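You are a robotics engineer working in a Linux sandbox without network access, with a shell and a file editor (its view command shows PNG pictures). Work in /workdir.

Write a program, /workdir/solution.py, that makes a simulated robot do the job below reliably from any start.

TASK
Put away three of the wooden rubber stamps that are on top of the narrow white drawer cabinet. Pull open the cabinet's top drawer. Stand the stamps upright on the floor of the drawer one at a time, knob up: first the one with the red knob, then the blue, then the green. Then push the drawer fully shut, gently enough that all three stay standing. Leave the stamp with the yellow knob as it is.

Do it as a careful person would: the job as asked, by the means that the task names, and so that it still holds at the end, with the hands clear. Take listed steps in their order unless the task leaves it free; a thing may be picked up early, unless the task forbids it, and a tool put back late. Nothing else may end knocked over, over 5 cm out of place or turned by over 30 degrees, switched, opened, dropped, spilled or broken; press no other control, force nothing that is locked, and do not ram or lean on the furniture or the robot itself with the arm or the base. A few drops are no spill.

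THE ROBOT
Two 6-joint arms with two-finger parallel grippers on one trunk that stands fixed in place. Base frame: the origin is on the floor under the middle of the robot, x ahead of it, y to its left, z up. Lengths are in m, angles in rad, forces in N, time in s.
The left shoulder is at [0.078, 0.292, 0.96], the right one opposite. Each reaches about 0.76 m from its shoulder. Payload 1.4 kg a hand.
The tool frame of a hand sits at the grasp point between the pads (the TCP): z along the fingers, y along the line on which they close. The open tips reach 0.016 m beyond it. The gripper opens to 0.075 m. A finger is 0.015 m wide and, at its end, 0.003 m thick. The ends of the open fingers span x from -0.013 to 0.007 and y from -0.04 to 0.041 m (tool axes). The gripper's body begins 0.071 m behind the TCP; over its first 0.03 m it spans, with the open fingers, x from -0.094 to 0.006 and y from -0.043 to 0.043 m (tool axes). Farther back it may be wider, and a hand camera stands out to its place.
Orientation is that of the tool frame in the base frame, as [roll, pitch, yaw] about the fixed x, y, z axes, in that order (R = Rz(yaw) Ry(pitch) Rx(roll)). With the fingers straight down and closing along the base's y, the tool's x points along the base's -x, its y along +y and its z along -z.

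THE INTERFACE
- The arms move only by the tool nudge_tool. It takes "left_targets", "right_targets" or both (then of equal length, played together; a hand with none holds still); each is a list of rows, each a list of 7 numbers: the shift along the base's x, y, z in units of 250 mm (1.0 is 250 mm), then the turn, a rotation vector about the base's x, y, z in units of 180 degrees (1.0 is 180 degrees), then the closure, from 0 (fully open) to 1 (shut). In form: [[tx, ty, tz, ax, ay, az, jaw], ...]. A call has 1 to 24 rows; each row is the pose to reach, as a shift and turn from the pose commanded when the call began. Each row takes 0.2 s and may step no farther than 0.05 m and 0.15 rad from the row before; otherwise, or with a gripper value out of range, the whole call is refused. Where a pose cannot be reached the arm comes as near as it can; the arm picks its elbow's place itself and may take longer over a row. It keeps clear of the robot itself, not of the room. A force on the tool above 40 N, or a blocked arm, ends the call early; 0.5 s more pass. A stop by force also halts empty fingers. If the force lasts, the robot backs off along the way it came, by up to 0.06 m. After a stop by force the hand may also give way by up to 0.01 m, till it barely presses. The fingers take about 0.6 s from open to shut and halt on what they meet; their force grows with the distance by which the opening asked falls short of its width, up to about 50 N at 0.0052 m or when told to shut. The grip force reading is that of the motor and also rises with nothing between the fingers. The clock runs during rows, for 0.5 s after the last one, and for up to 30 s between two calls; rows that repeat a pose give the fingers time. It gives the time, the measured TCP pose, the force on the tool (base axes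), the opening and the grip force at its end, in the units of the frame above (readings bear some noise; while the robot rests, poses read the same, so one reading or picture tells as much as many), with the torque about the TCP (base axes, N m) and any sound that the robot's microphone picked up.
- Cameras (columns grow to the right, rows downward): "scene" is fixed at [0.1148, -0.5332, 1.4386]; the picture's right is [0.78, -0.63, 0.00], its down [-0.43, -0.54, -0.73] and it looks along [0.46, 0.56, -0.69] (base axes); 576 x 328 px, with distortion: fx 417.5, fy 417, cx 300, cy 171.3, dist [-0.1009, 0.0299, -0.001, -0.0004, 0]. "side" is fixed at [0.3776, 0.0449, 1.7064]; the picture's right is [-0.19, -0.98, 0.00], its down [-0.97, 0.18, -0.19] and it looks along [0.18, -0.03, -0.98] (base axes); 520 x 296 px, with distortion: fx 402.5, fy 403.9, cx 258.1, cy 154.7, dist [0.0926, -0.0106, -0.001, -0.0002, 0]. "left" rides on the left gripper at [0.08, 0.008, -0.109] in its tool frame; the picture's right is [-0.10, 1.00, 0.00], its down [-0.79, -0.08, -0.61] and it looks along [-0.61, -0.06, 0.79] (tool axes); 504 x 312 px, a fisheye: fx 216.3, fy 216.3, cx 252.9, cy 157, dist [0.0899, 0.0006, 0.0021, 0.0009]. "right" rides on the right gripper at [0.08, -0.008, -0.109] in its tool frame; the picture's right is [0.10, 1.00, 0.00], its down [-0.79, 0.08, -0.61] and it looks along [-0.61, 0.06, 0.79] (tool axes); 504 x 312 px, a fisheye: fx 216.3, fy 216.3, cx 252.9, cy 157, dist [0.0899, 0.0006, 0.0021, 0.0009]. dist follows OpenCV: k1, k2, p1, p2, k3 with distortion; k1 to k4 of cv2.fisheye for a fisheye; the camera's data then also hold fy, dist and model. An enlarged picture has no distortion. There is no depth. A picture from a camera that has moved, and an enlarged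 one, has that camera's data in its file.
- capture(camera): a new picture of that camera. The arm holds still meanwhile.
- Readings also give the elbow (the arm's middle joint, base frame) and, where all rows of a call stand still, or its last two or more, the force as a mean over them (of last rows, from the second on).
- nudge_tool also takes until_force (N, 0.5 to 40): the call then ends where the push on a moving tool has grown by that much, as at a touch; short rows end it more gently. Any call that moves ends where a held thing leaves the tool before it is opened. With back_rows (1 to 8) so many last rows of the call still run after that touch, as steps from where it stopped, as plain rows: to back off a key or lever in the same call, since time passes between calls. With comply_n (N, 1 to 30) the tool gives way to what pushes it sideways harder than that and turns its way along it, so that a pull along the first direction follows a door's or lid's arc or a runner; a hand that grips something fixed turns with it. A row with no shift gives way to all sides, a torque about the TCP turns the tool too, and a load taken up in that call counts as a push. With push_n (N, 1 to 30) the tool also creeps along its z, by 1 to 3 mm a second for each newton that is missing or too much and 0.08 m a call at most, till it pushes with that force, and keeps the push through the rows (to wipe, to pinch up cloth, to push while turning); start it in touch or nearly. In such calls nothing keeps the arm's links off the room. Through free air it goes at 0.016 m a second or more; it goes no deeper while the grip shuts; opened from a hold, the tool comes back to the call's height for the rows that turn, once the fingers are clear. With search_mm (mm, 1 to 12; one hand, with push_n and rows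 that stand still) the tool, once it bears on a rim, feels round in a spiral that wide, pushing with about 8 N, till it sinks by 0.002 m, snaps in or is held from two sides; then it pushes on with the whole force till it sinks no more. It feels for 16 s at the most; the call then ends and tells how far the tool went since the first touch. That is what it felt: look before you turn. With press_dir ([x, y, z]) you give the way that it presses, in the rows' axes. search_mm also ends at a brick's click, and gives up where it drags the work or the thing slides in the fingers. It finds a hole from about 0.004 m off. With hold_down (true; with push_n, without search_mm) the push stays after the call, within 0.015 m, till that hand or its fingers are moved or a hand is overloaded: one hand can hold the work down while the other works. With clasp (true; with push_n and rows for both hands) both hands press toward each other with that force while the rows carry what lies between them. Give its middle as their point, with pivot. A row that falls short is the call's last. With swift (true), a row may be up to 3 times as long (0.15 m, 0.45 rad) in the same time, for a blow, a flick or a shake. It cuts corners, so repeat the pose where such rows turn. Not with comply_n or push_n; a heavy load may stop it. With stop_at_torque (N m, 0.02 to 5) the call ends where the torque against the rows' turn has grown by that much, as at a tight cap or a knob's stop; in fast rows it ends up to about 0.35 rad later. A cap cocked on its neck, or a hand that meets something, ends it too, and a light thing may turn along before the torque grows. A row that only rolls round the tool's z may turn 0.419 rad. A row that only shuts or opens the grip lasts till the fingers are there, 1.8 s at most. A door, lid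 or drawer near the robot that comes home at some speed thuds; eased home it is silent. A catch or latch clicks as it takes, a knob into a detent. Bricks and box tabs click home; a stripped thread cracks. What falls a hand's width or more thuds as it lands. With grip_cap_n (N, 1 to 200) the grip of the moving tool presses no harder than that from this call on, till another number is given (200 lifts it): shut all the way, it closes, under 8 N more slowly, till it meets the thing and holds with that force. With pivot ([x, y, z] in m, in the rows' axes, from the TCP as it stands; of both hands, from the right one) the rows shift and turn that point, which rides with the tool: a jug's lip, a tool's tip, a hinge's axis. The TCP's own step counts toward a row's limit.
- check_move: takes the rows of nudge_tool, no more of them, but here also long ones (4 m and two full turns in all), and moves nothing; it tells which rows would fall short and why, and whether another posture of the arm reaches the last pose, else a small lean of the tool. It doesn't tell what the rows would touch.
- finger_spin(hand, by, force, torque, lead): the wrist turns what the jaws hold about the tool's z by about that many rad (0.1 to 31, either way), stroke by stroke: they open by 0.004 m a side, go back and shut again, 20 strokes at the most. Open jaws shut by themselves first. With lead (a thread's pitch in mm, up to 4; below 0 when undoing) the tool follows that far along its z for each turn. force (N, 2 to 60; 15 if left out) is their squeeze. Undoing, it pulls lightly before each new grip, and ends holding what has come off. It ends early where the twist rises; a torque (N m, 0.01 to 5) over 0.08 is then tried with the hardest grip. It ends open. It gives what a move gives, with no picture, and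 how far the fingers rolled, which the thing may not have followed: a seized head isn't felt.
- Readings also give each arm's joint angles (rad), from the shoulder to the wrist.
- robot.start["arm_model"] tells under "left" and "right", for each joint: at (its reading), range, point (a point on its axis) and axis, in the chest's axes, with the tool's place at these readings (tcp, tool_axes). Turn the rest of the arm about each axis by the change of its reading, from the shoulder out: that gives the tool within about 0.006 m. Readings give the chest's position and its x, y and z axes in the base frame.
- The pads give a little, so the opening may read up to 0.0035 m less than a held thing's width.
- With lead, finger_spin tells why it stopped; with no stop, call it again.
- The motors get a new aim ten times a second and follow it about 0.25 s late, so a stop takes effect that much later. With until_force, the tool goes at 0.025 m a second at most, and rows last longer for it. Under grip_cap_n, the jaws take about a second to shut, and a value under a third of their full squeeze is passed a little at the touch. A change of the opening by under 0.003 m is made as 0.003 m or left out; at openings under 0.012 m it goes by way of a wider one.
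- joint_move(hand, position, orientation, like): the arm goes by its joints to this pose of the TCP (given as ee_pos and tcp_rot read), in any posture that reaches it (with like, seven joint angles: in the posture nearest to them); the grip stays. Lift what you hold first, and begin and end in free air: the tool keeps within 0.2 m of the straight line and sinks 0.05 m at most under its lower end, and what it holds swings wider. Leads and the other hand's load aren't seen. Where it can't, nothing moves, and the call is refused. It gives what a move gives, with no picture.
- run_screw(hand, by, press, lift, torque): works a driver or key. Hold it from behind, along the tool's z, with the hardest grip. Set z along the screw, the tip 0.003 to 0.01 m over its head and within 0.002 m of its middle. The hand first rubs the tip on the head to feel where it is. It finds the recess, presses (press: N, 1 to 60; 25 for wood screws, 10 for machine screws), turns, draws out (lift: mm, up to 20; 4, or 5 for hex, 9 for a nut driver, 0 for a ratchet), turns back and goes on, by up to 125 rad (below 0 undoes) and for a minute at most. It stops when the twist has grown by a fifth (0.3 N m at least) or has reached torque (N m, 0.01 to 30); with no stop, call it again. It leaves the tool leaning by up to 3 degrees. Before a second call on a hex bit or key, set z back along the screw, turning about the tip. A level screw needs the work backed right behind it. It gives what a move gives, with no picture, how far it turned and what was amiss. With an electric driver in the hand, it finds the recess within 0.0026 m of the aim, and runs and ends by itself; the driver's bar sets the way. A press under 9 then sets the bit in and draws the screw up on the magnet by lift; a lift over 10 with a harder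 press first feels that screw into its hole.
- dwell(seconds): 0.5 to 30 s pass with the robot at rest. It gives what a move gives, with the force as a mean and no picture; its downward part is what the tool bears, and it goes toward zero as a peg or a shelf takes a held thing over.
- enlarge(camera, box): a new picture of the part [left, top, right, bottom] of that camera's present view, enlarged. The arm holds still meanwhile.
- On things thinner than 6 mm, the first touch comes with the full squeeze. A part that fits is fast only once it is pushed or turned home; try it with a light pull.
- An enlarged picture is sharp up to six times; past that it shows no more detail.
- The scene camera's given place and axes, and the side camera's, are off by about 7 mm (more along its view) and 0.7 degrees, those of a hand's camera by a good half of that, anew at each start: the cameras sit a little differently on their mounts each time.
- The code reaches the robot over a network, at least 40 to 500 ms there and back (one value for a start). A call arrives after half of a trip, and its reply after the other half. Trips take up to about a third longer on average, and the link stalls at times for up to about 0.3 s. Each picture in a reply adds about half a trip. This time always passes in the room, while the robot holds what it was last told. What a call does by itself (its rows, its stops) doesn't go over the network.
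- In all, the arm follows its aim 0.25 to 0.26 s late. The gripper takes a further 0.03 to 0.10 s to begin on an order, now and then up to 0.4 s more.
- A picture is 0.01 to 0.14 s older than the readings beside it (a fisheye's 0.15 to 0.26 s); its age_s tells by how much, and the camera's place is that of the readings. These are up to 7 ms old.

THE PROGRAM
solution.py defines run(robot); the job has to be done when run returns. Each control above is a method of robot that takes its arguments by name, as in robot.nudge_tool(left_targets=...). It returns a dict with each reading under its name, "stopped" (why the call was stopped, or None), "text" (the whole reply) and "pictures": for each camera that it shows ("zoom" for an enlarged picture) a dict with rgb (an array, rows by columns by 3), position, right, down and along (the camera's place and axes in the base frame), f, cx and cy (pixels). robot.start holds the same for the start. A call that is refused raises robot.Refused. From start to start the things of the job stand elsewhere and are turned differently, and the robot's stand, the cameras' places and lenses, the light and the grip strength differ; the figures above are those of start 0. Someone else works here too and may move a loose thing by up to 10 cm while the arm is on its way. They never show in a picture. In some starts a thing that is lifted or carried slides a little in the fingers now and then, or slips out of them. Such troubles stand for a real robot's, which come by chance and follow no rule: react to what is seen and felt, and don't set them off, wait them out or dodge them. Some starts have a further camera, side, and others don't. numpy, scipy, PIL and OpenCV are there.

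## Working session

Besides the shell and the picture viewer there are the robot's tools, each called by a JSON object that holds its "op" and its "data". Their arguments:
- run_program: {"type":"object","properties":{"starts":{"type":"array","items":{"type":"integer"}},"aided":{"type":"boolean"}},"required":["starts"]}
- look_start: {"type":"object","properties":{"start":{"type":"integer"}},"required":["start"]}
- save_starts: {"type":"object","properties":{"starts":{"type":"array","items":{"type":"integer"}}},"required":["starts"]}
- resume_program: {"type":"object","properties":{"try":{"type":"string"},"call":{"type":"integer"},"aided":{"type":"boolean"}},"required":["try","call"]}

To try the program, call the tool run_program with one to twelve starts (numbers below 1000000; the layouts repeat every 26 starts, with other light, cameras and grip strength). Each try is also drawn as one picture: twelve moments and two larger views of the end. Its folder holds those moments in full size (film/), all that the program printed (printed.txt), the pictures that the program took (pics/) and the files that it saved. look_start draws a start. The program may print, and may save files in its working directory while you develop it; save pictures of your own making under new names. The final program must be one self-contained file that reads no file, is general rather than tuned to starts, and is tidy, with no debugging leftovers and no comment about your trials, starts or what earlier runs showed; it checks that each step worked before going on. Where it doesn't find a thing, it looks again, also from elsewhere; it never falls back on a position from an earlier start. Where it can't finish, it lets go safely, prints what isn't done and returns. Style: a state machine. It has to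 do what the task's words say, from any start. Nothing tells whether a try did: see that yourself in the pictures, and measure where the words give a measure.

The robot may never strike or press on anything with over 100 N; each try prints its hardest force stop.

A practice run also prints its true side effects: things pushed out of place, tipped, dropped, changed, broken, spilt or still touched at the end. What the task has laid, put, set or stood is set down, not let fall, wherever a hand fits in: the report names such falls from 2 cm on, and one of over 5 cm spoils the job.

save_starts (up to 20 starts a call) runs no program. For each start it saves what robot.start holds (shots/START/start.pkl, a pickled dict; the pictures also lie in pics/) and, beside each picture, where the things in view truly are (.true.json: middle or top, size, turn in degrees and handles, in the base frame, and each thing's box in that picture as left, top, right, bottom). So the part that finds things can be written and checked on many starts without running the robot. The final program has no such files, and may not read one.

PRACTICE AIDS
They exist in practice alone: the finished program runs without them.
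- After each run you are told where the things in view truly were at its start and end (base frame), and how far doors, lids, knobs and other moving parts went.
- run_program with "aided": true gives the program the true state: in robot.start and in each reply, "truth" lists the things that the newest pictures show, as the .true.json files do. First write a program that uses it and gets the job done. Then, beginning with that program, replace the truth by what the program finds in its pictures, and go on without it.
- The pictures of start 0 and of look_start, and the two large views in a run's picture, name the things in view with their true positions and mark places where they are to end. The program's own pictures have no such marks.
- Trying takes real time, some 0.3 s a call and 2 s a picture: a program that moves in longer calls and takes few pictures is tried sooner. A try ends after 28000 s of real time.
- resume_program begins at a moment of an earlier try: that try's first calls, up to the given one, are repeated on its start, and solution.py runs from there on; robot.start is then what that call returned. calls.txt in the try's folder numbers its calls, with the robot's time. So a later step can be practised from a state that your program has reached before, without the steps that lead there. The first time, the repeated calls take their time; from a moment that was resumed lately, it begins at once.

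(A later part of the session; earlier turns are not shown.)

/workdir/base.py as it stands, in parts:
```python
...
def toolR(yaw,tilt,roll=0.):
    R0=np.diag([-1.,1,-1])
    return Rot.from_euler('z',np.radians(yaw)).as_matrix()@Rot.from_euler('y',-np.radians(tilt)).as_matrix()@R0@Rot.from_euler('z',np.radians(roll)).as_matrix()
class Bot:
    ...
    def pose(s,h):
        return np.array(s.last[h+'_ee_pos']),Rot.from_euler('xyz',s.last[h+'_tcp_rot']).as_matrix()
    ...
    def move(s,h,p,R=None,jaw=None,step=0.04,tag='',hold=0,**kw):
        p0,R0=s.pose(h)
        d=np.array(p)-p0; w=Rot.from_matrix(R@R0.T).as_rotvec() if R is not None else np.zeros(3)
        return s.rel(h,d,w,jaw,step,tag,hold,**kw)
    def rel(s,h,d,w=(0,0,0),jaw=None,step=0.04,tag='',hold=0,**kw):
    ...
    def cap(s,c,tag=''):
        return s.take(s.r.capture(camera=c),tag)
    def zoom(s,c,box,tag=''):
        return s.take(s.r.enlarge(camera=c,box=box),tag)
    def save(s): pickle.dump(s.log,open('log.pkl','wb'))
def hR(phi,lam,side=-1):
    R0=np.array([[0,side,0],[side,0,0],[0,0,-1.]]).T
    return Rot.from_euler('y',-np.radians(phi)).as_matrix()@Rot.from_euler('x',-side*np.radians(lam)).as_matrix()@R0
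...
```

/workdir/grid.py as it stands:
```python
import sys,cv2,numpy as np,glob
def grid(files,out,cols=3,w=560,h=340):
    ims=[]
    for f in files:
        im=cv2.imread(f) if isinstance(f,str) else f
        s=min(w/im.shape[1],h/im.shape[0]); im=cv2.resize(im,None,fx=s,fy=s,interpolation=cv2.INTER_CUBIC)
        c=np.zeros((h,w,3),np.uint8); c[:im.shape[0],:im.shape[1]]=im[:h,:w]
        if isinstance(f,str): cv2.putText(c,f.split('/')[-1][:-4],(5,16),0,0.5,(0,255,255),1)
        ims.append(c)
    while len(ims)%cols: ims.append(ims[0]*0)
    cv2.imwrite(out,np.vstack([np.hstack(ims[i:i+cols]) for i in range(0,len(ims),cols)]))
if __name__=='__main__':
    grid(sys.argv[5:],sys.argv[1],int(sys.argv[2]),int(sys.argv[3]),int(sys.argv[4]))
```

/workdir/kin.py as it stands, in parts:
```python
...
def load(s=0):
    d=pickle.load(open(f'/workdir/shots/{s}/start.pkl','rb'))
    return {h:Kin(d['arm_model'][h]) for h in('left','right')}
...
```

```bash
cd /workdir; python3 - <<'E'
import pickle,numpy as np
from scipy.spatial.transform import Rotation as Rot
np.set_printoptions(precision=4,suppress=True,linewidth=200)
for s in range(0,40,3):
    d=pickle.load(open(f'shots/{s}/start.pkl','rb'))
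    for h in('left','right'):
        c=d['pictures'][h]; R=Rot.from_euler('xyz',d[h+'_tcp_rot']).as_matrix()
        print(s,h,R.T@(c['position']-d[h+'_ee_pos']),R.T@c['right'],R.T@c['along'],c['f'],c['cx'],c['cy'],c['dist'],c['rgb'].shape, d['pictures']['scene']['rgb'].shape)
E
cat > exp4.py <<'E'
def run(robot):
    b=Bot(robot)
    try:
        b.move('left',[0.35,0.30,1.0],toolR(0,10))
        b.move('right',[0.55,-0.25,0.9],toolR(-15,70))
        for j in (0,0.5,0.73,1):
            b.rel('right',[0,0,0],jaw=j,hold=3,tag='jaw'); b.zoom('right',[90,0,410,312],'f%g'%j); b.zoom('right',[160,90,340,270],'f%g'%j)
        b.cap('right')
        b.move('right',[0.45,-0.08,0.85],toolR(0,0),jaw=0)
        b.move('left',[0.45,0.17,1.0],toolR(-80,60))
        b.zoom('left',[130,0,380,250],'side'); b.cap('left')
        b.move('right',[0.45,-0.10,0.85],toolR(90,0))
        b.zoom('left',[130,0,380,250],'front')
        b.rel('right',[0,0,0],jaw=0.73,hold=3,tag='jaw')
        b.zoom('left',[130,0,380,250],'front')
    finally: b.save()
E
cat base.py exp4.py > solution.py
```

```text
0 left [ 0.0802  0.0076 -0.1089] [-0.0982  0.9952  0.0004] [-0.61   -0.0605  0.7901] 216.3 252.9 157.0 [0.0899 0.0006 0.0021 0.0009] (312, 504, 3) (328, 576, 3)
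0 right [ 0.08   -0.0069 -0.1091] [0.0969 0.9953 0.0004] [-0.6107  0.059   0.7898] 216.3 252.9 157.0 [0.0899 0.0006 0.0021 0.0009] (312, 504, 3) (328, 576, 3)
3 left [ 0.0802  0.0082 -0.1089] [-0.0985  0.9951 -0.0012] [-0.611  -0.0595  0.7894] 216.3 252.9 157.0 [0.0899 0.0006 0.0021 0.0009] (312, 504, 3) (328, 576, 3)
3 right [ 0.0804 -0.0083 -0.1091] [0.0973 0.9953 0.    ] [-0.6101  0.0595  0.79  ] 216.3 252.9 157.0 [0.0899 0.0006 0.0021 0.0009] (312, 504, 3) (328, 576, 3)
6 left [ 0.08    0.0079 -0.1089] [-0.097   0.9953  0.0002] [-0.6084 -0.0594  0.7914] 216.3 252.9 157.0 [0.0899 0.0006 0.0021 0.0009] (312, 504, 3) (328, 576, 3)
6 right [ 0.0803 -0.0087 -0.1088] [0.0972 0.9953 0.0001] [-0.6094  0.0594  0.7906] 216.3 252.9 157.0 [0.0899 0.0006 0.0021 0.0009] (312, 504, 3) (328, 576, 3)
9 left [ 0.0802  0.0078 -0.109 ] [-0.0977  0.9953 -0.0004] [-0.607  -0.0593  0.7925] 216.3 252.9 157.0 [0.0899 0.0006 0.0021 0.0009] (312, 504, 3) (328, 576, 3)
9 right [ 0.0796 -0.0085 -0.1093] [ 0.0981  0.9952 -0.0002] [-0.6071  0.0601  0.7924] 216.3 252.9 157.0 [0.0899 0.0006 0.0021 0.0009] (312, 504, 3) (328, 576, 3)
12 left [ 0.0803  0.0083 -0.1088] [-0.0979  0.9952  0.0003] [-0.6109 -0.0602  0.7895] 216.3 252.9 157.0 [0.0899 0.0006 0.0021 0.0009] (312, 504, 3) (328, 576, 3)
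12 right [ 0.0802 -0.0085 -0.1092] [0.0967 0.9954 0.0008] [-0.61    0.0588  0.7902] 216.3 252.9 157.0 [0.0899 0.0006 0.0021 0.0009] (312, 504, 3) (328, 576, 3)
15 left [ 0.08    0.0077 -0.1091] [-0.0985  0.9952  0.0014] [-0.609  -0.0613  0.7907] 216.3 252.9 157.0 [0.0899 0.0006 0.0021 0.0009] (312, 504, 3) (328, 576, 3)
15 right [ 0.0805 -0.007  -0.1092] [0.0975 0.9952 0.0005] [-0.6092  0.0593  0.7908] 216.3 252.9 157.0 [0.0899 0.0006 0.0021 0.0009] (312, 504, 3) (328, 576, 3)
18 left [ 0.0799  0.0073 -0.109 ] [-0.0967  0.9953 -0.0017] [-0.6103 -0.0579  0.79  ] 216.3 252.9 157.0 [0.0899 0.0006 0.0021 0.0009] (312, 504, 3) (328, 576, 3)
18 right [ 0.0799 -0.0072 -0.1093] [ 0.0984  0.9952 -0.0002] [-0.61    0.0604  0.7901] 216.3 252.9 157.0 [0.0899 0.0006 0.0021 0.0009] (312, 504, 3) (328, 576, 3)
21 left [ 0.0799  0.0078 -0.1088] [-0.0959  0.9955  0.002 ] [-0.6095 -0.0602  0.7905] 216.3 252.9 157.0 [0.0899 0.0006 0.0021 0.0009] (312, 504, 3) (328, 576, 3)
21 right [ 0.0807 -0.0078 -0.1093] [0.098  0.9952 0.0003] [-0.6091  0.0597  0.7908] 216.3 252.9 157.0 [0.0899 0.0006 0.0021 0.0009] (312, 504, 3) (328, 576, 3)
24 left [ 0.0802  0.0076 -0.1092] [-0.0961  0.9954 -0.0008] [-0.6094 -0.0582  0.7908] 216.3 252.9 157.0 [0.0899 0.0006 0.0021 0.0009] (312, 504, 3) (328, 576, 3)
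24 right [ 0.0801 -0.0076 -0.1092] [ 0.099   0.9951 -0.0001] [-0.6092  0.0608  0.7907] 216.3 252.9 157.0 [0.0899 0.0006 0.0021 0.0009] (312, 504, 3) (328, 576, 3)
27 left [ 0.0799  0.0079 -0.1089] [-0.0989  0.9952 -0.0025] [-0.6079 -0.0584  0.7919] 216.3 252.9 157.0 [0.0899 0.0006 0.0021 0.0009] (312, 504, 3) (328, 576, 3)
27 right [ 0.0807 -0.0084 -0.1089] [ 0.0976  0.9952 -0.0003] [-0.6086  0.06    0.7912] 216.3 252.9 157.0 [0.0899 0.0006 0.0021 0.0009] (312, 504, 3) (328, 576, 3)
30 left [ 0.08    0.008  -0.1091] [-0.0966  0.9953  0.0007] [-0.6087 -0.0598  0.7911] 216.3 252.9 157.0 [0.0899 0.0006 0.0021 0.0009] (312, 504, 3) (328, 576, 3)
30 right [ 0.0808 -0.0077 -0.1092] [0.097  0.9953 0.0016] [-0.6096  0.0583  0.7907] 216.3 252.9 157.0 [0.0899 0.0006 0.0021 0.0009] (312, 504, 3) (328, 576, 3)
33 left [ 0.0801  0.0077 -0.1086] [-0.0982  0.9952 -0.0007] [-0.61   -0.0595  0.7902] 216.3 252.9 157.0 [0.0899 0.0006 0.0021 0.0009] (312, 504, 3) (328, 576, 3)
33 right [ 0.0807 -0.0072 -0.1088] [ 0.0982  0.9952 -0.0013] [-0.6098  0.0613  0.7901] 216.3 252.9 157.0 [0.0899 0.0006 0.0021 0.0009] (312, 504, 3) (328, 576, 3)
36 left [ 0.0798  0.0079 -0.1089] [-0.0988  0.9951  0.001 ] [-0.6083 -0.0611  0.7913] 216.3 252.9 157.0 [0.0899 0.0006 0.0021 0.0009] (312, 504, 3) (328, 576, 3)
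36 right [ 0.0807 -0.0078 -0.109 ] [0.0965 0.9954 0.0003] [-0.6091  0.0589  0.7909] 216.3 252.9 157.0 [0.0899 0.0006 0.0021 0.0009] (312, 504, 3) (328, 576, 3)
39 left [ 0.0802  0.0077 -0.1089] [-0.097   0.9953 -0.    ] [-0.6102 -0.0594  0.79  ] 216.3 252.9 157.0 [0.0899 0.0006 0.0021 0.0009] (312, 504, 3) (328, 576, 3)
39 right [ 0.0796 -0.0077 -0.1091] [0.0978 0.9953 0.0007] [-0.6094  0.0594  0.7906] 216.3 252.9 157.0 [0.0899 0.0006 0.0021 0.0009] (312, 504, 3) (328, 576, 3)
```

{"op": "run_program", "data": {"starts": [9], "aided": true}}

```text
start 9: the program ran to its end; ended at 27 s after 23 calls; force stops 0; side effects: none; picture: runs/006_start9/film.png
truly, at the start (base frame, m): top drawer middle [0.715, 0.03, 0.537], slid to 0.0 (shut 0.0, open 0.315); thanks stamp middle [0.63, 0.08, 0.648], turned 76.0 degrees; for you stamp middle [0.676, -0.028, 0.648], turned 61.0 degrees; hello stamp middle [0.641, -0.098, 0.648], turned 12.0 degrees; green-backed scouring sponge middle [0.53, 0.275, 0.756]; wooden gift tag middle [0.41, 0.405, 0.741], turned -85.0 degrees; paint brush middle [0.58, 0.346, 0.745], turned 3.0 degrees; wooden plaque middle [0.54, 0.435, 0.743], turned -86.0 degrees; wooden gift tag middle [0.415, 0.5, 0.741], turned -96.0 degrees; paint pot lid middle [0.67, 0.285, 0.776], turned -90.0 degrees; paint pot middle [0.67, 0.285, 0.76], turned -90.0 degrees
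truly, at the end (base frame, m): top drawer middle [0.715, 0.03, 0.537], slid to 0.0 (shut 0.0, open 0.315); thanks stamp middle [0.63, 0.08, 0.648], turned 76.0 degrees; for you stamp middle [0.676, -0.028, 0.648], turned 61.0 degrees; hello stamp middle [0.641, -0.098, 0.648], turned 12.0 degrees; green-backed scouring sponge middle [0.53, 0.275, 0.756]; paint pot lid middle [0.67, 0.285, 0.776], turned -90.0 degrees; paint brush middle [0.58, 0.346, 0.745], turned 3.0 degrees; paint pot middle [0.67, 0.285, 0.76], turned -90.0 degrees; wooden gift tag middle [0.41, 0.405, 0.741], turned -85.0 degrees; congrats stamp middle [0.739, 0.03, 0.648], turned -90.0 degrees; wooden plaque middle [0.54, 0.435, 0.743], turned -86.0 degrees; rinsing jar middle [0.77, 0.285, 0.782], turned -90.0 degrees; wooden gift tag middle [0.415, 0.5, 0.741], turned -96.0 degrees
truly, parts that move: top drawer slides from 0 (shut) to 315 (open) mm: 0 at the start, 0 to 0 on the way, 0 at the end
 left t 1.5 p [0.3485, 0.2994, 0.9963] rot [3.137, 0.162, -3.136] F [4.3, -0.3, 1.2] w 0.0751 0.1 []
 right t 4.2 p [0.5496, -0.2469, 0.9047] rot [3.107, 1.229, 2.857] F [-2.4, -0.3, 2.4] w 0.0751 0.0 []
jaw right t 5.7 p [0.5495, -0.2472, 0.9045] rot [3.107, 1.229, 2.855] F [-0.7, -0.1, 1.3] w 0.0751 0.0 []
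jaw right t 8.1 p [0.5491, -0.2484, 0.9034] rot [3.126, 1.227, 2.869] F [-1.9, 0.1, 1.3] w 0.038 0.0 []
jaw right t 10.5 p [0.549, -0.2486, 0.9032] rot [3.128, 1.227, 2.871] F [0.6, 0.6, 2.4] w 0.02 0.0 []
jaw right t 13.1 p [0.549, -0.2486, 0.9031] rot [3.13, 1.227, 2.873] F [-0.7, -0.5, 1.7] w 0.0 45.2 []
 right t 16.8 p [0.4538, -0.0827, 0.8503] rot [-3.136, 0.005, -3.14] F [-11.0, -6.2, -0.7] w 0.0751 0.0 []
 left t 20.1 p [0.452, 0.1721, 1.0022] rot [3.121, 1.05, 1.733] F [-0.5, -0.2, -0.7] w 0.0751 0.1 []
 right t 24.1 p [0.4459, -0.1001, 0.8415] rot [3.128, -0.014, -1.581] F [5.5, 3.3, -0.1] w 0.0751 0.1 []
jaw right t 26.4 p [0.4453, -0.1006, 0.8423] rot [3.126, -0.016, -1.573] F [0.7, 0.6, -0.6] w 0.0205 0.1 []
```

```bash
cd /workdir; ls runs/006_start9/pics/*zoom.png; F=($(ls runs/006_start9/pics/*zoom.png)); python3 grid.py v/g.png 3 600 600 ${F[0]} ${F[2]} ${F[6]} ${F[8]} ${F[9]} ${F[10]}
```

```text
runs/006_start9/pics/005_zoom.png
runs/006_start9/pics/006_zoom.png
runs/006_start9/pics/008_zoom.png
runs/006_start9/pics/009_zoom.png
runs/006_start9/pics/011_zoom.png
runs/006_start9/pics/012_zoom.png
runs/006_start9/pics/015_zoom.png
runs/006_start9/pics/016_zoom.png
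runs/006_start9/pics/021_zoom.png
runs/006_start9/pics/025_zoom.png
runs/006_start9/pics/027_zoom.png
```

View /workdir/v/g.png

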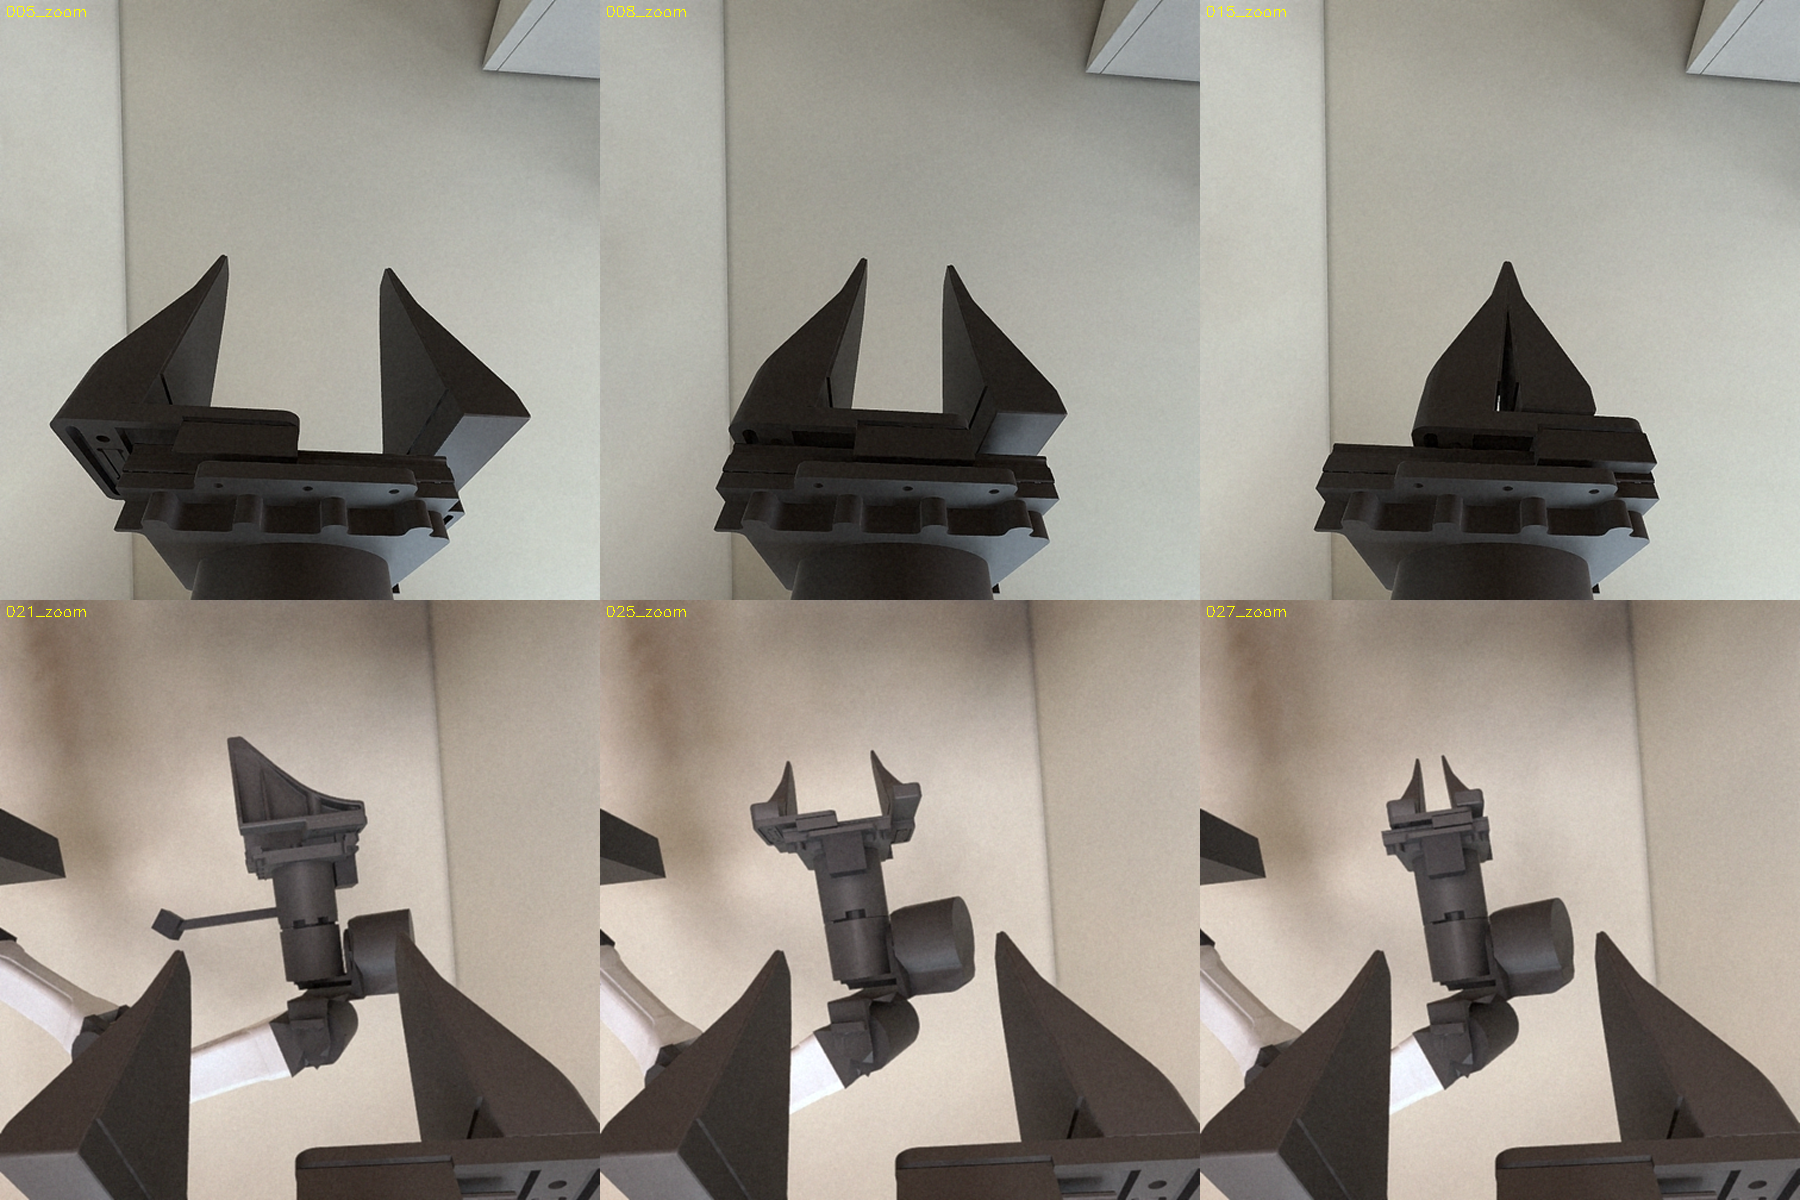

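```bash
cd /workdir; for f in 005 006 021; do cat runs/006_start9/pics/${f}_zoom.json; echo; done
cat > exp5.py <<'E'
BOX=[120,0,386,266]
def run(robot):
    b=Bot(robot)
    T={t['name']:t for t in robot.start['truth']}
    H=np.array(T['top drawer']['handles'][0]); C=H+[0.0416,0,0.068]
    def z(h,tag):
        b.rel(h,[0,0,0],tag='rest'); b.zoom(h,BOX,h+':'+tag)
    try:
        b.zoom('right',BOX,'right:start'); b.zoom('left',BOX,'left:start')
        for h,sg in(('left',1),('right',-1)):
            o='left' if sg<0 else 'right'
            b.move(o,[0.33,-sg*0.33,0.95],toolR(0,10))
            b.move(h,[0.42,sg*0.05,0.90],toolR(-sg*10,20)); z(h,'far')
            b.move(h,C+[-0.03,sg*0.04,0.17],toolR(-sg*15,40)); z(h,'survey')
            S=np.array(T['thanks stamp' if sg>0 else 'hello stamp']['centre'])+[0,0,0.018]
            R=toolR(-sg*15,52)
            b.move(h,S-0.06*R[:,2]+[0,0,0.02],R); z(h,'pre')
            b.move(h,C+[-0.1,sg*0.04,0.2],toolR(-sg*15,40))
        R=hR(38,32)
        b.move('right',H+[-0.12,-0.08,0.2],R,tag='a')
        b.move('right',H-0.11*R[:,2],R,jaw=0.5,tag='pre'); z('right','handle11')
        b.move('right',H-0.05*R[:,2],R,jaw=0.5,tag='pre'); z('right','handle5')
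        b.move('right',H,R,step=0.01,tag='in'); b.move('right',H,R,step=0.01,tag='in')
        b.rel('right',[0,0,0],jaw=1,hold=2,tag='grip'); z('right','grip')
        for i in range(3): b.rel('right',[-0.008,0,0],step=0.004,tag='pull')
        b.rel('right',[-0.11,0,0],step=0.012,tag='pull')
        b.rel('right',[0,0,0],jaw=0.65,hold=1,tag='loosen')
        b.rel('right',[0,0,0],w=[0,np.radians(33),0],tag='turn')
        b.rel('right',[0,0,0],jaw=1,hold=1,tag='grip')
        b.rel('right',[-0.15,0,0],step=0.012,tag='pull')
        b.rel('right',[0,0,0],jaw=0.5,hold=2,tag='open')
        p,R=b.pose('right'); b.move('right',p-0.06*R[:,2],R,tag='up'); z('right','handleopen')
        b.rel('right',[0.03,0,0.12],tag='up')
        for h,sg in(('right',-1),('left',1)):
            b.move(h,C+[-0.08,sg*0.04,0.2],toolR(-sg*15,30),jaw=0); z(h,'osurvey')
            b.move(h,C+[-0.05,0,0.04],toolR(-sg*15,50),jaw=0.73); z(h,'above')
            b.move(h,C+[-0.05,0,-0.03],toolR(-sg*15,50),step=0.02); z(h,'low')
            b.move(h,C+[-0.08,sg*0.04,0.2],toolR(-sg*15,40),jaw=0)
            if sg<0: b.move(h,[0.33,sg*0.33,0.95],toolR(0,10))
    finally: b.save()
E
cat base.py exp5.py > solution.py
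```

```text
{"position": [0.4222, -0.2224, 0.8656], "right": [0.217, 0.9728, -0.081], "down": [-0.2838, 0.1423, 0.9483], "along": [0.934, -0.1828, 0.307], "f": 249.5, "cx": 258.1, "cy": 254.0, "age_s": 0.238}
{"position": [0.4222, -0.2224, 0.8655], "right": [0.217, 0.9728, -0.0811], "down": [-0.2837, 0.1423, 0.9483], "along": [0.934, -0.1828, 0.3069], "f": 538.9, "cx": 260.7, "cy": 182.8, "age_s": 0.236}
{"position": [0.4358, 0.3061, 0.9869], "right": [0.9872, 0.1299, 0.0919], "down": [-0.1079, 0.1222, 0.9866], "along": [0.1169, -0.984, 0.1346], "f": 342.8, "cx": 246.7, "cy": 325.8, "age_s": 0.246}
```

{"op": "run_program", "data": {"starts": [1,3,6,8,10,15,21,26], "aided": true}}

```text
start 1: the program ran to its end; ended at 105 s after 70 calls; force stops 0; side effects: none; picture: runs/007_start1/film.png
truly, at the start (base frame, m): top drawer middle [0.665, 0.08, 0.537], slid to 0.0 (shut 0.0, open 0.315); thanks stamp middle [0.584, 0.161, 0.648], turned 114.0 degrees; for you stamp middle [0.603, 0.081, 0.648], turned 163.0 degrees; hello stamp middle [0.618, -0.013, 0.648], turned -8.0 degrees; green-backed scouring sponge middle [0.48, 0.325, 0.756]; paint brush middle [0.53, 0.396, 0.745], turned 3.0 degrees; wooden gift tag middle [0.36, 0.455, 0.741], turned -85.0 degrees; paint pot lid middle [0.62, 0.335, 0.776], turned -90.0 degrees; paint pot middle [0.62, 0.335, 0.76], turned -90.0 degrees; wooden plaque middle [0.49, 0.485, 0.743], turned -86.0 degrees; wooden gift tag middle [0.365, 0.55, 0.741], turned -96.0 degrees; rinsing jar middle [0.72, 0.335, 0.782], turned -90.0 degrees; gold ink pad lid middle [0.69, 0.467, 0.755], turned to -0.0 degrees (shut 0.0, open 120.0); eraser middle [0.5, 0.61, 0.745], turned -22.0 degrees;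 gold ink pad middle [0.694, 0.467, 0.746], turned -90.0 degrees; cup of clean water middle [0.787, 0.388, 0.77], turned -90.0 degrees
truly, at the end (base frame, m): top drawer middle [0.44, 0.08, 0.537], slid to 0.2243 (shut 0.0, open 0.315); thanks stamp middle [0.584, 0.161, 0.648], turned 114.0 degrees; top drawer inside top [0.514, 0.08, 0.516], turned -90.0 degrees; for you stamp middle [0.603, 0.081, 0.648], turned 163.0 degrees; hello stamp middle [0.618, -0.013, 0.648], turned -8.0 degrees; green-backed scouring sponge middle [0.48, 0.325, 0.756]; paint pot lid middle [0.62, 0.335, 0.776], turned -90.0 degrees; paint pot middle [0.62, 0.335, 0.76], turned -90.0 degrees; paint brush middle [0.53, 0.396, 0.745], turned 3.0 degrees; congrats stamp middle [0.697, 0.08, 0.648], turned -90.0 degrees; rinsing jar middle [0.72, 0.335, 0.782], turned -90.0 degrees; wooden gift tag middle [0.36, 0.455, 0.741], turned -85.0 degrees; wooden plaque middle [0.49, 0.485, 0.743], turned -86.0 degrees; gold ink pad lid middle [0.69, 0.467, 0.755], turned to -0.0 degrees (shut 0.0, open 120.0); cup of clean water middle [0.787, 0.388, 0.77], turned -90.0 degrees; second drawer middle [0.665, 0.08, 0.441], slid to 0.0 (shut 0.0, open 0.315)
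truly, parts that move: top drawer slides from 0 (shut) to 315 (open) mm: 0 at the start, 0 to 241.2 on the way, 224.3 at the end; gold ink pad lid turns from 0 (shut) to 120 (open) degrees: -0 at the start, -0 to -0 on the way, -0 at the end; second drawer slides from 0 (shut) to 315 (open) mm: 0 at the start, 0 to 0 on the way, 0 at the end; third drawer slides from 0 (shut) to 315 (open) mm: 0 at the start, 0 to 0 on the way, 0 at the end; fourth drawer slides from 0 (shut) to 315 (open) mm: 0 at the start, 0 to 0 on the way, 0 at the end
57.7 p [0.3813, 0.0816, 0.5517] rot [-2.362, 0.424, -1.173] F [5.6, 2.3, 0.7] w 0.0114 58.1 []
loosen right t 59.3 p [0.375, 0.0803, 0.5479] rot [-2.384, 0.433, -1.194] F [2.5, 1.7, -2.9] w 0.0265 0.6 []
turn right t 61.3 p [0.3722, 0.0821, 0.5501] rot [-3.026, 0.56, -1.497] F [0.1, -0.5, 0.9] w 0.0264 0.0 []
grip right t 62.9 p [0.3762, 0.0829, 0.5508] rot [-3.002, 0.564, -1.473] F [-3.4, -4.1, 4.2] w 0.0118 57.5 []
pull right t 66.3 p [0.255, 0.0864, 0.5525] rot [-2.98, 0.583, -1.454] F [3.6, -3.8, 2.8] w 0.0118 57.8 []
open right t 68.1 p [0.2429, 0.0854, 0.5499] rot [-3.023, 0.569, -1.492] F [1.6, 0.7, 1.2] w 0.038 0.0 []
up right t 69.3 p [0.243, 0.0853, 0.5503] rot [-3.02, 0.574, -1.49] F [1.7, 3.4, -3.6] w 0.038 0.4 []
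rest right t 70.5 p [0.243, 0.0852, 0.5503] rot [-3.02, 0.574, -1.49] F [2.0, 2.5, -3.0] w 0.038 0.7 []
up right t 72.4 p [0.243, 0.0823, 0.5529] rot [-3.019, 0.571, -1.494] F [2.3, 2.5, -4.0] w 0.038 0.8 []
 right t 75.8 p [0.4594, 0.0341, 0.8213] rot [3.107, 0.505, -2.892] F [-8.6, -6.7, -0.2] w 0.0749 0.1 []
rest right t 77.0 p [0.4594, 0.0339, 0.8217] rot [3.109, 0.504, -2.892] F [-4.1, -2.6, -0.6] w 0.0749 0.1 []
 right t 79.7 p [0.5017, 0.0789, 0.6639] rot [3.126, 0.869, -2.904] F [-2.2, -0.8, 4.6] w 0.0205 0.1 []
rest right t 80.9 p [0.5016, 0.0793, 0.6641] rot [3.126, 0.871, -2.904] F [-2.6, -2.0, 3.3] w 0.0205 0.0 []
 right t 83.5 p [0.499, 0.0806, 0.5894] rot [3.14, 0.873, -2.884] F [-1.6, -1.7, 2.1] w 0.0205 0.0 []
rest right t 84.7 p [0.4989, 0.0808, 0.5894] rot [3.141, 0.873, -2.884] F [-2.8, -2.5, 3.4] w 0.0205 0.0 []
 right t 87.6 p [0.4627, 0.0401, 0.8086] rot [-3.114, 0.691, -2.85] F [2.0, 2.3, -2.8] w 0.0747 0.0 []
 right t 90.8 p [0.3326, -0.3309, 0.9523] rot [3.138, 0.17, 3.128] F [0.2, 0.6, -2.3] w 0.0747 0.1 []
 left t 93.4 p [0.4651, 0.1212, 0.8214] rot [-3.137, 0.519, 2.873] F [-6.1, 3.9, 1.8] w 0.075 0.1 []
rest left t 94.5 p [0.4654, 0.1212, 0.8216] rot [-3.135, 0.52, 2.876] F [-4.9, 2.8, 0.8] w 0.075 0.0 []
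 left t 97.3 p [0.4984, 0.0805, 0.6586] rot [3.14, 0.86, 2.878] F [-3.5, 2.5, 3.8] w 0.0199 0.1 []
rest left t 98.5 p [0.5001, 0.0795, 0.6603] rot [3.136, 0.873, 2.88] F [-1.3, 1.2, 1.6] w 0.0199 0.0 []
 left t 101.0 p [0.4993, 0.0796, 0.5921] rot [3.136, 0.873, 2.88] F [-0.7, 1.0, 4.6] w 0.0199 0.0 []
rest left t 102.2 p [0.4994, 0.0793, 0.5923] rot [3.136, 0.875, 2.88] F [-1.8, 1.0, 3.0] w 0.0199 0.1 []
 left t 105.2 p [0.4637, 0.1205, 0.8094] rot [-3.14, 0.689, 2.878] F [0.1, 0.5, -4.6] w 0.075 0.1 []

start 3: the program ran to its end; ended at 108 s after 70 calls; force stops 0; side effects: none; picture: runs/007_start3/film.png
truly, at the start (base frame, m): top drawer middle [0.715, 0.03, 0.537], slid to 0.0 (shut 0.0, open 0.315); thanks stamp middle [0.665, 0.15, 0.648], turned 24.0 degrees; for you stamp middle [0.652, -0.01, 0.648], turned -135.0 degrees; hello stamp middle [0.652, -0.089, 0.648], turned -34.0 degrees; green-backed scouring sponge middle [0.53, 0.275, 0.756]; wooden gift tag middle [0.41, 0.405, 0.741], turned -85.0 degrees; paint brush middle [0.58, 0.346, 0.745], turned 3.0 degrees; paint pot lid middle [0.67, 0.285, 0.776], turned -90.0 degrees; wooden plaque middle [0.54, 0.435, 0.743], turned -86.0 degrees; wooden gift tag middle [0.415, 0.5, 0.741], turned -96.0 degrees; paint pot middle [0.67, 0.285, 0.76], turned -90.0 degrees
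truly, at the end (base frame, m): top drawer middle [0.453, 0.03, 0.537], slid to 0.2619 (shut 0.0, open 0.315); thanks stamp middle [0.665, 0.15, 0.648], turned 24.0 degrees; top drawer inside top [0.526, 0.03, 0.516], turned -90.0 degrees; for you stamp middle [0.652, -0.01, 0.648], turned -135.0 degrees; hello stamp middle [0.652, -0.089, 0.648], turned -34.0 degrees; green-backed scouring sponge middle [0.53, 0.275, 0.756]; paint pot lid middle [0.67, 0.285, 0.776], turned -90.0 degrees; paint pot middle [0.67, 0.285, 0.76], turned -90.0 degrees; paint brush middle [0.58, 0.346, 0.745], turned 3.0 degrees; congrats stamp middle [0.755, 0.03, 0.648], turned -90.0 degrees; rinsing jar middle [0.77, 0.285, 0.782], turned -90.0 degrees; wooden gift tag middle [0.41, 0.405, 0.741], turned -85.0 degrees; wooden plaque middle [0.54, 0.435, 0.743], turned -86.0 degrees; gold ink pad lid middle [0.74, 0.417, 0.755], turned to -0.0 degrees (shut 0.0, open 120.0); gold ink pad middle [0.744, 0.417, 0.746], turned -90.0 degrees; second drawer middle [0.715, 0.03, 0.441], slid to 0.0 (shut 0.0, open 0.315)
truly, parts that move: top drawer slides from 0 (shut) to 315 (open) mm: 0 at the start, 0 to 261.9 on the way, 261.9 at the end; second drawer slides from 0 (shut) to 315 (open) mm: 0 at the start, 0 to 0 on the way, 0 at the end; gold ink pad lid turns from 0 (shut) to 120 (open) degrees: -0 at the start, -0 to -0 on the way, -0 at the end; third drawer slides from 0 (shut) to 315 (open) mm: 0 at the start, 0 to 0 on the way, 0 at the end; fourth drawer slides from 0 (shut) to 315 (open) mm: 0 at the start, 0 to 0 on the way, 0 at the end
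 0.5529] rot [-2.358, 0.435, -1.18] F [4.3, 0.6, -0.8] w 0.0109 57.7 []
loosen right t 60.6 p [0.4249, 0.0303, 0.5486] rot [-2.384, 0.434, -1.199] F [0.0, -0.5, -0.5] w 0.0258 0.7 []
turn right t 62.6 p [0.4232, 0.0331, 0.5515] rot [-3.032, 0.548, -1.502] F [-6.1, -2.2, 5.9] w 0.0258 0.1 []
grip right t 64.3 p [0.426, 0.0326, 0.5507] rot [-3.013, 0.541, -1.464] F [1.0, 1.3, 1.8] w 0.0116 57.0 []
pull right t 67.9 p [0.2857, 0.0401, 0.5532] rot [-2.978, 0.585, -1.438] F [5.2, -0.3, 0.0] w 0.0116 56.6 []
open right t 69.7 p [0.2749, 0.0344, 0.5497] rot [-3.037, 0.564, -1.505] F [1.5, -0.4, 1.3] w 0.0377 0.1 []
up right t 71.1 p [0.2637, -0.005, 0.5905] rot [-3.051, 0.537, -1.522] F [0.2, 1.4, -6.7] w 0.0377 0.0 []
rest right t 72.2 p [0.2627, -0.0066, 0.5899] rot [-3.058, 0.533, -1.526] F [-0.9, 1.9, -3.9] w 0.0377 0.1 []
up right t 74.8 p [0.2901, -0.0068, 0.7099] rot [-3.065, 0.527, -1.53] F [-0.8, 1.2, -3.5] w 0.0377 0.0 []
 right t 78.0 p [0.5226, -0.004, 0.8303] rot [3.136, 0.553, -2.867] F [-9.8, -6.3, 0.6] w 0.0745 0.1 []
rest right t 79.2 p [0.523, -0.0041, 0.83] rot [3.136, 0.553, -2.867] F [-6.5, -3.3, 0.4] w 0.0745 0.0 []
 right t 81.8 p [0.548, 0.025, 0.6563] rot [-3.138, 0.852, -2.896] F [-5.2, -3.8, 4.8] w 0.0204 0.1 []
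rest right t 83.0 p [0.5482, 0.0253, 0.6565] rot [-3.14, 0.852, -2.897] F [-3.7, -2.9, 3.2] w 0.0204 0.1 []
 right t 85.6 p [0.5517, 0.0309, 0.5937] rot [-3.14, 0.876, -2.885] F [-5.9, -4.3, 5.8] w 0.0204 0.1 []
rest right t 86.8 p [0.5517, 0.031, 0.5939] rot [-3.141, 0.876, -2.885] F [-3.4, -2.9, 3.8] w 0.0204 0.1 []
 right t 89.7 p [0.5158, -0.0078, 0.8104] rot [-3.135, 0.703, -2.862] F [3.5, 3.5, -2.2] w 0.0751 0.0 []
 right t 92.7 p [0.329, -0.3305, 0.9508] rot [-3.14, 0.162, 3.131] F [-2.8, 0.5, -2.7] w 0.0751 0.1 []
 left t 95.5 p [0.5165, 0.0722, 0.8251] rot [-3.136, 0.524, 2.878] F [-1.6, 1.7, 1.8] w 0.0751 0.1 []
rest left t 96.7 p [0.5164, 0.0721, 0.8248] rot [-3.136, 0.522, 2.878] F [-4.3, 2.8, 0.9] w 0.0751 0.0 []
 left t 99.4 p [0.5498, 0.029, 0.6601] rot [-3.141, 0.869, 2.885] F [-2.4, 2.5, 4.3] w 0.0207 0.0 []
rest left t 100.6 p [0.55, 0.0288, 0.6603] rot [-3.14, 0.871, 2.885] F [-2.7, 2.8, 2.6] w 0.0207 0.1 []
 left t 103.1 p [0.55, 0.029, 0.5903] rot [-3.141, 0.871, 2.884] F [-4.2, 2.0, 4.4] w 0.0207 0.0 []
rest left t 104.3 p [0.55, 0.029, 0.5903] rot [-3.141, 0.871, 2.884] F [-2.5, 2.2, 3.3] w 0.0207 0.0 []
 left t 107.3 p [0.5161, 0.0705, 0.8098] rot [3.131, 0.702, 2.873] F [4.1, -3.7, -2.3] w 0.0748 0.1 []

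start 6: the program ran to its end; ended at 76 s after 70 calls; force stops 0; side effects: none; picture: runs/007_start6/film.png
truly, at the start (base frame, m): top drawer middle [0.715, 0.08, 0.537], slid to 0.0 (shut 0.0, open 0.315); thanks stamp middle [0.679, 0.166, 0.648], turned -47.0 degrees; for you stamp middle [0.616, 0.135, 0.648], turned -83.0 degrees; hello stamp middle [0.65, -0.03, 0.648], turned -9.0 degrees; green-backed scouring sponge middle [0.53, 0.325, 0.756]; wooden gift tag middle [0.41, 0.455, 0.741], turned -85.0 degrees; paint brush middle [0.58, 0.396, 0.745], turned 3.0 degrees; paint pot lid middle [0.67, 0.335, 0.776], turned -90.0 degrees; paint pot middle [0.67, 0.335, 0.76], turned -90.0 degrees; wooden plaque middle [0.54, 0.485, 0.743], turned -86.0 degrees; wooden gift tag middle [0.415, 0.55, 0.741], turned -96.0 degrees
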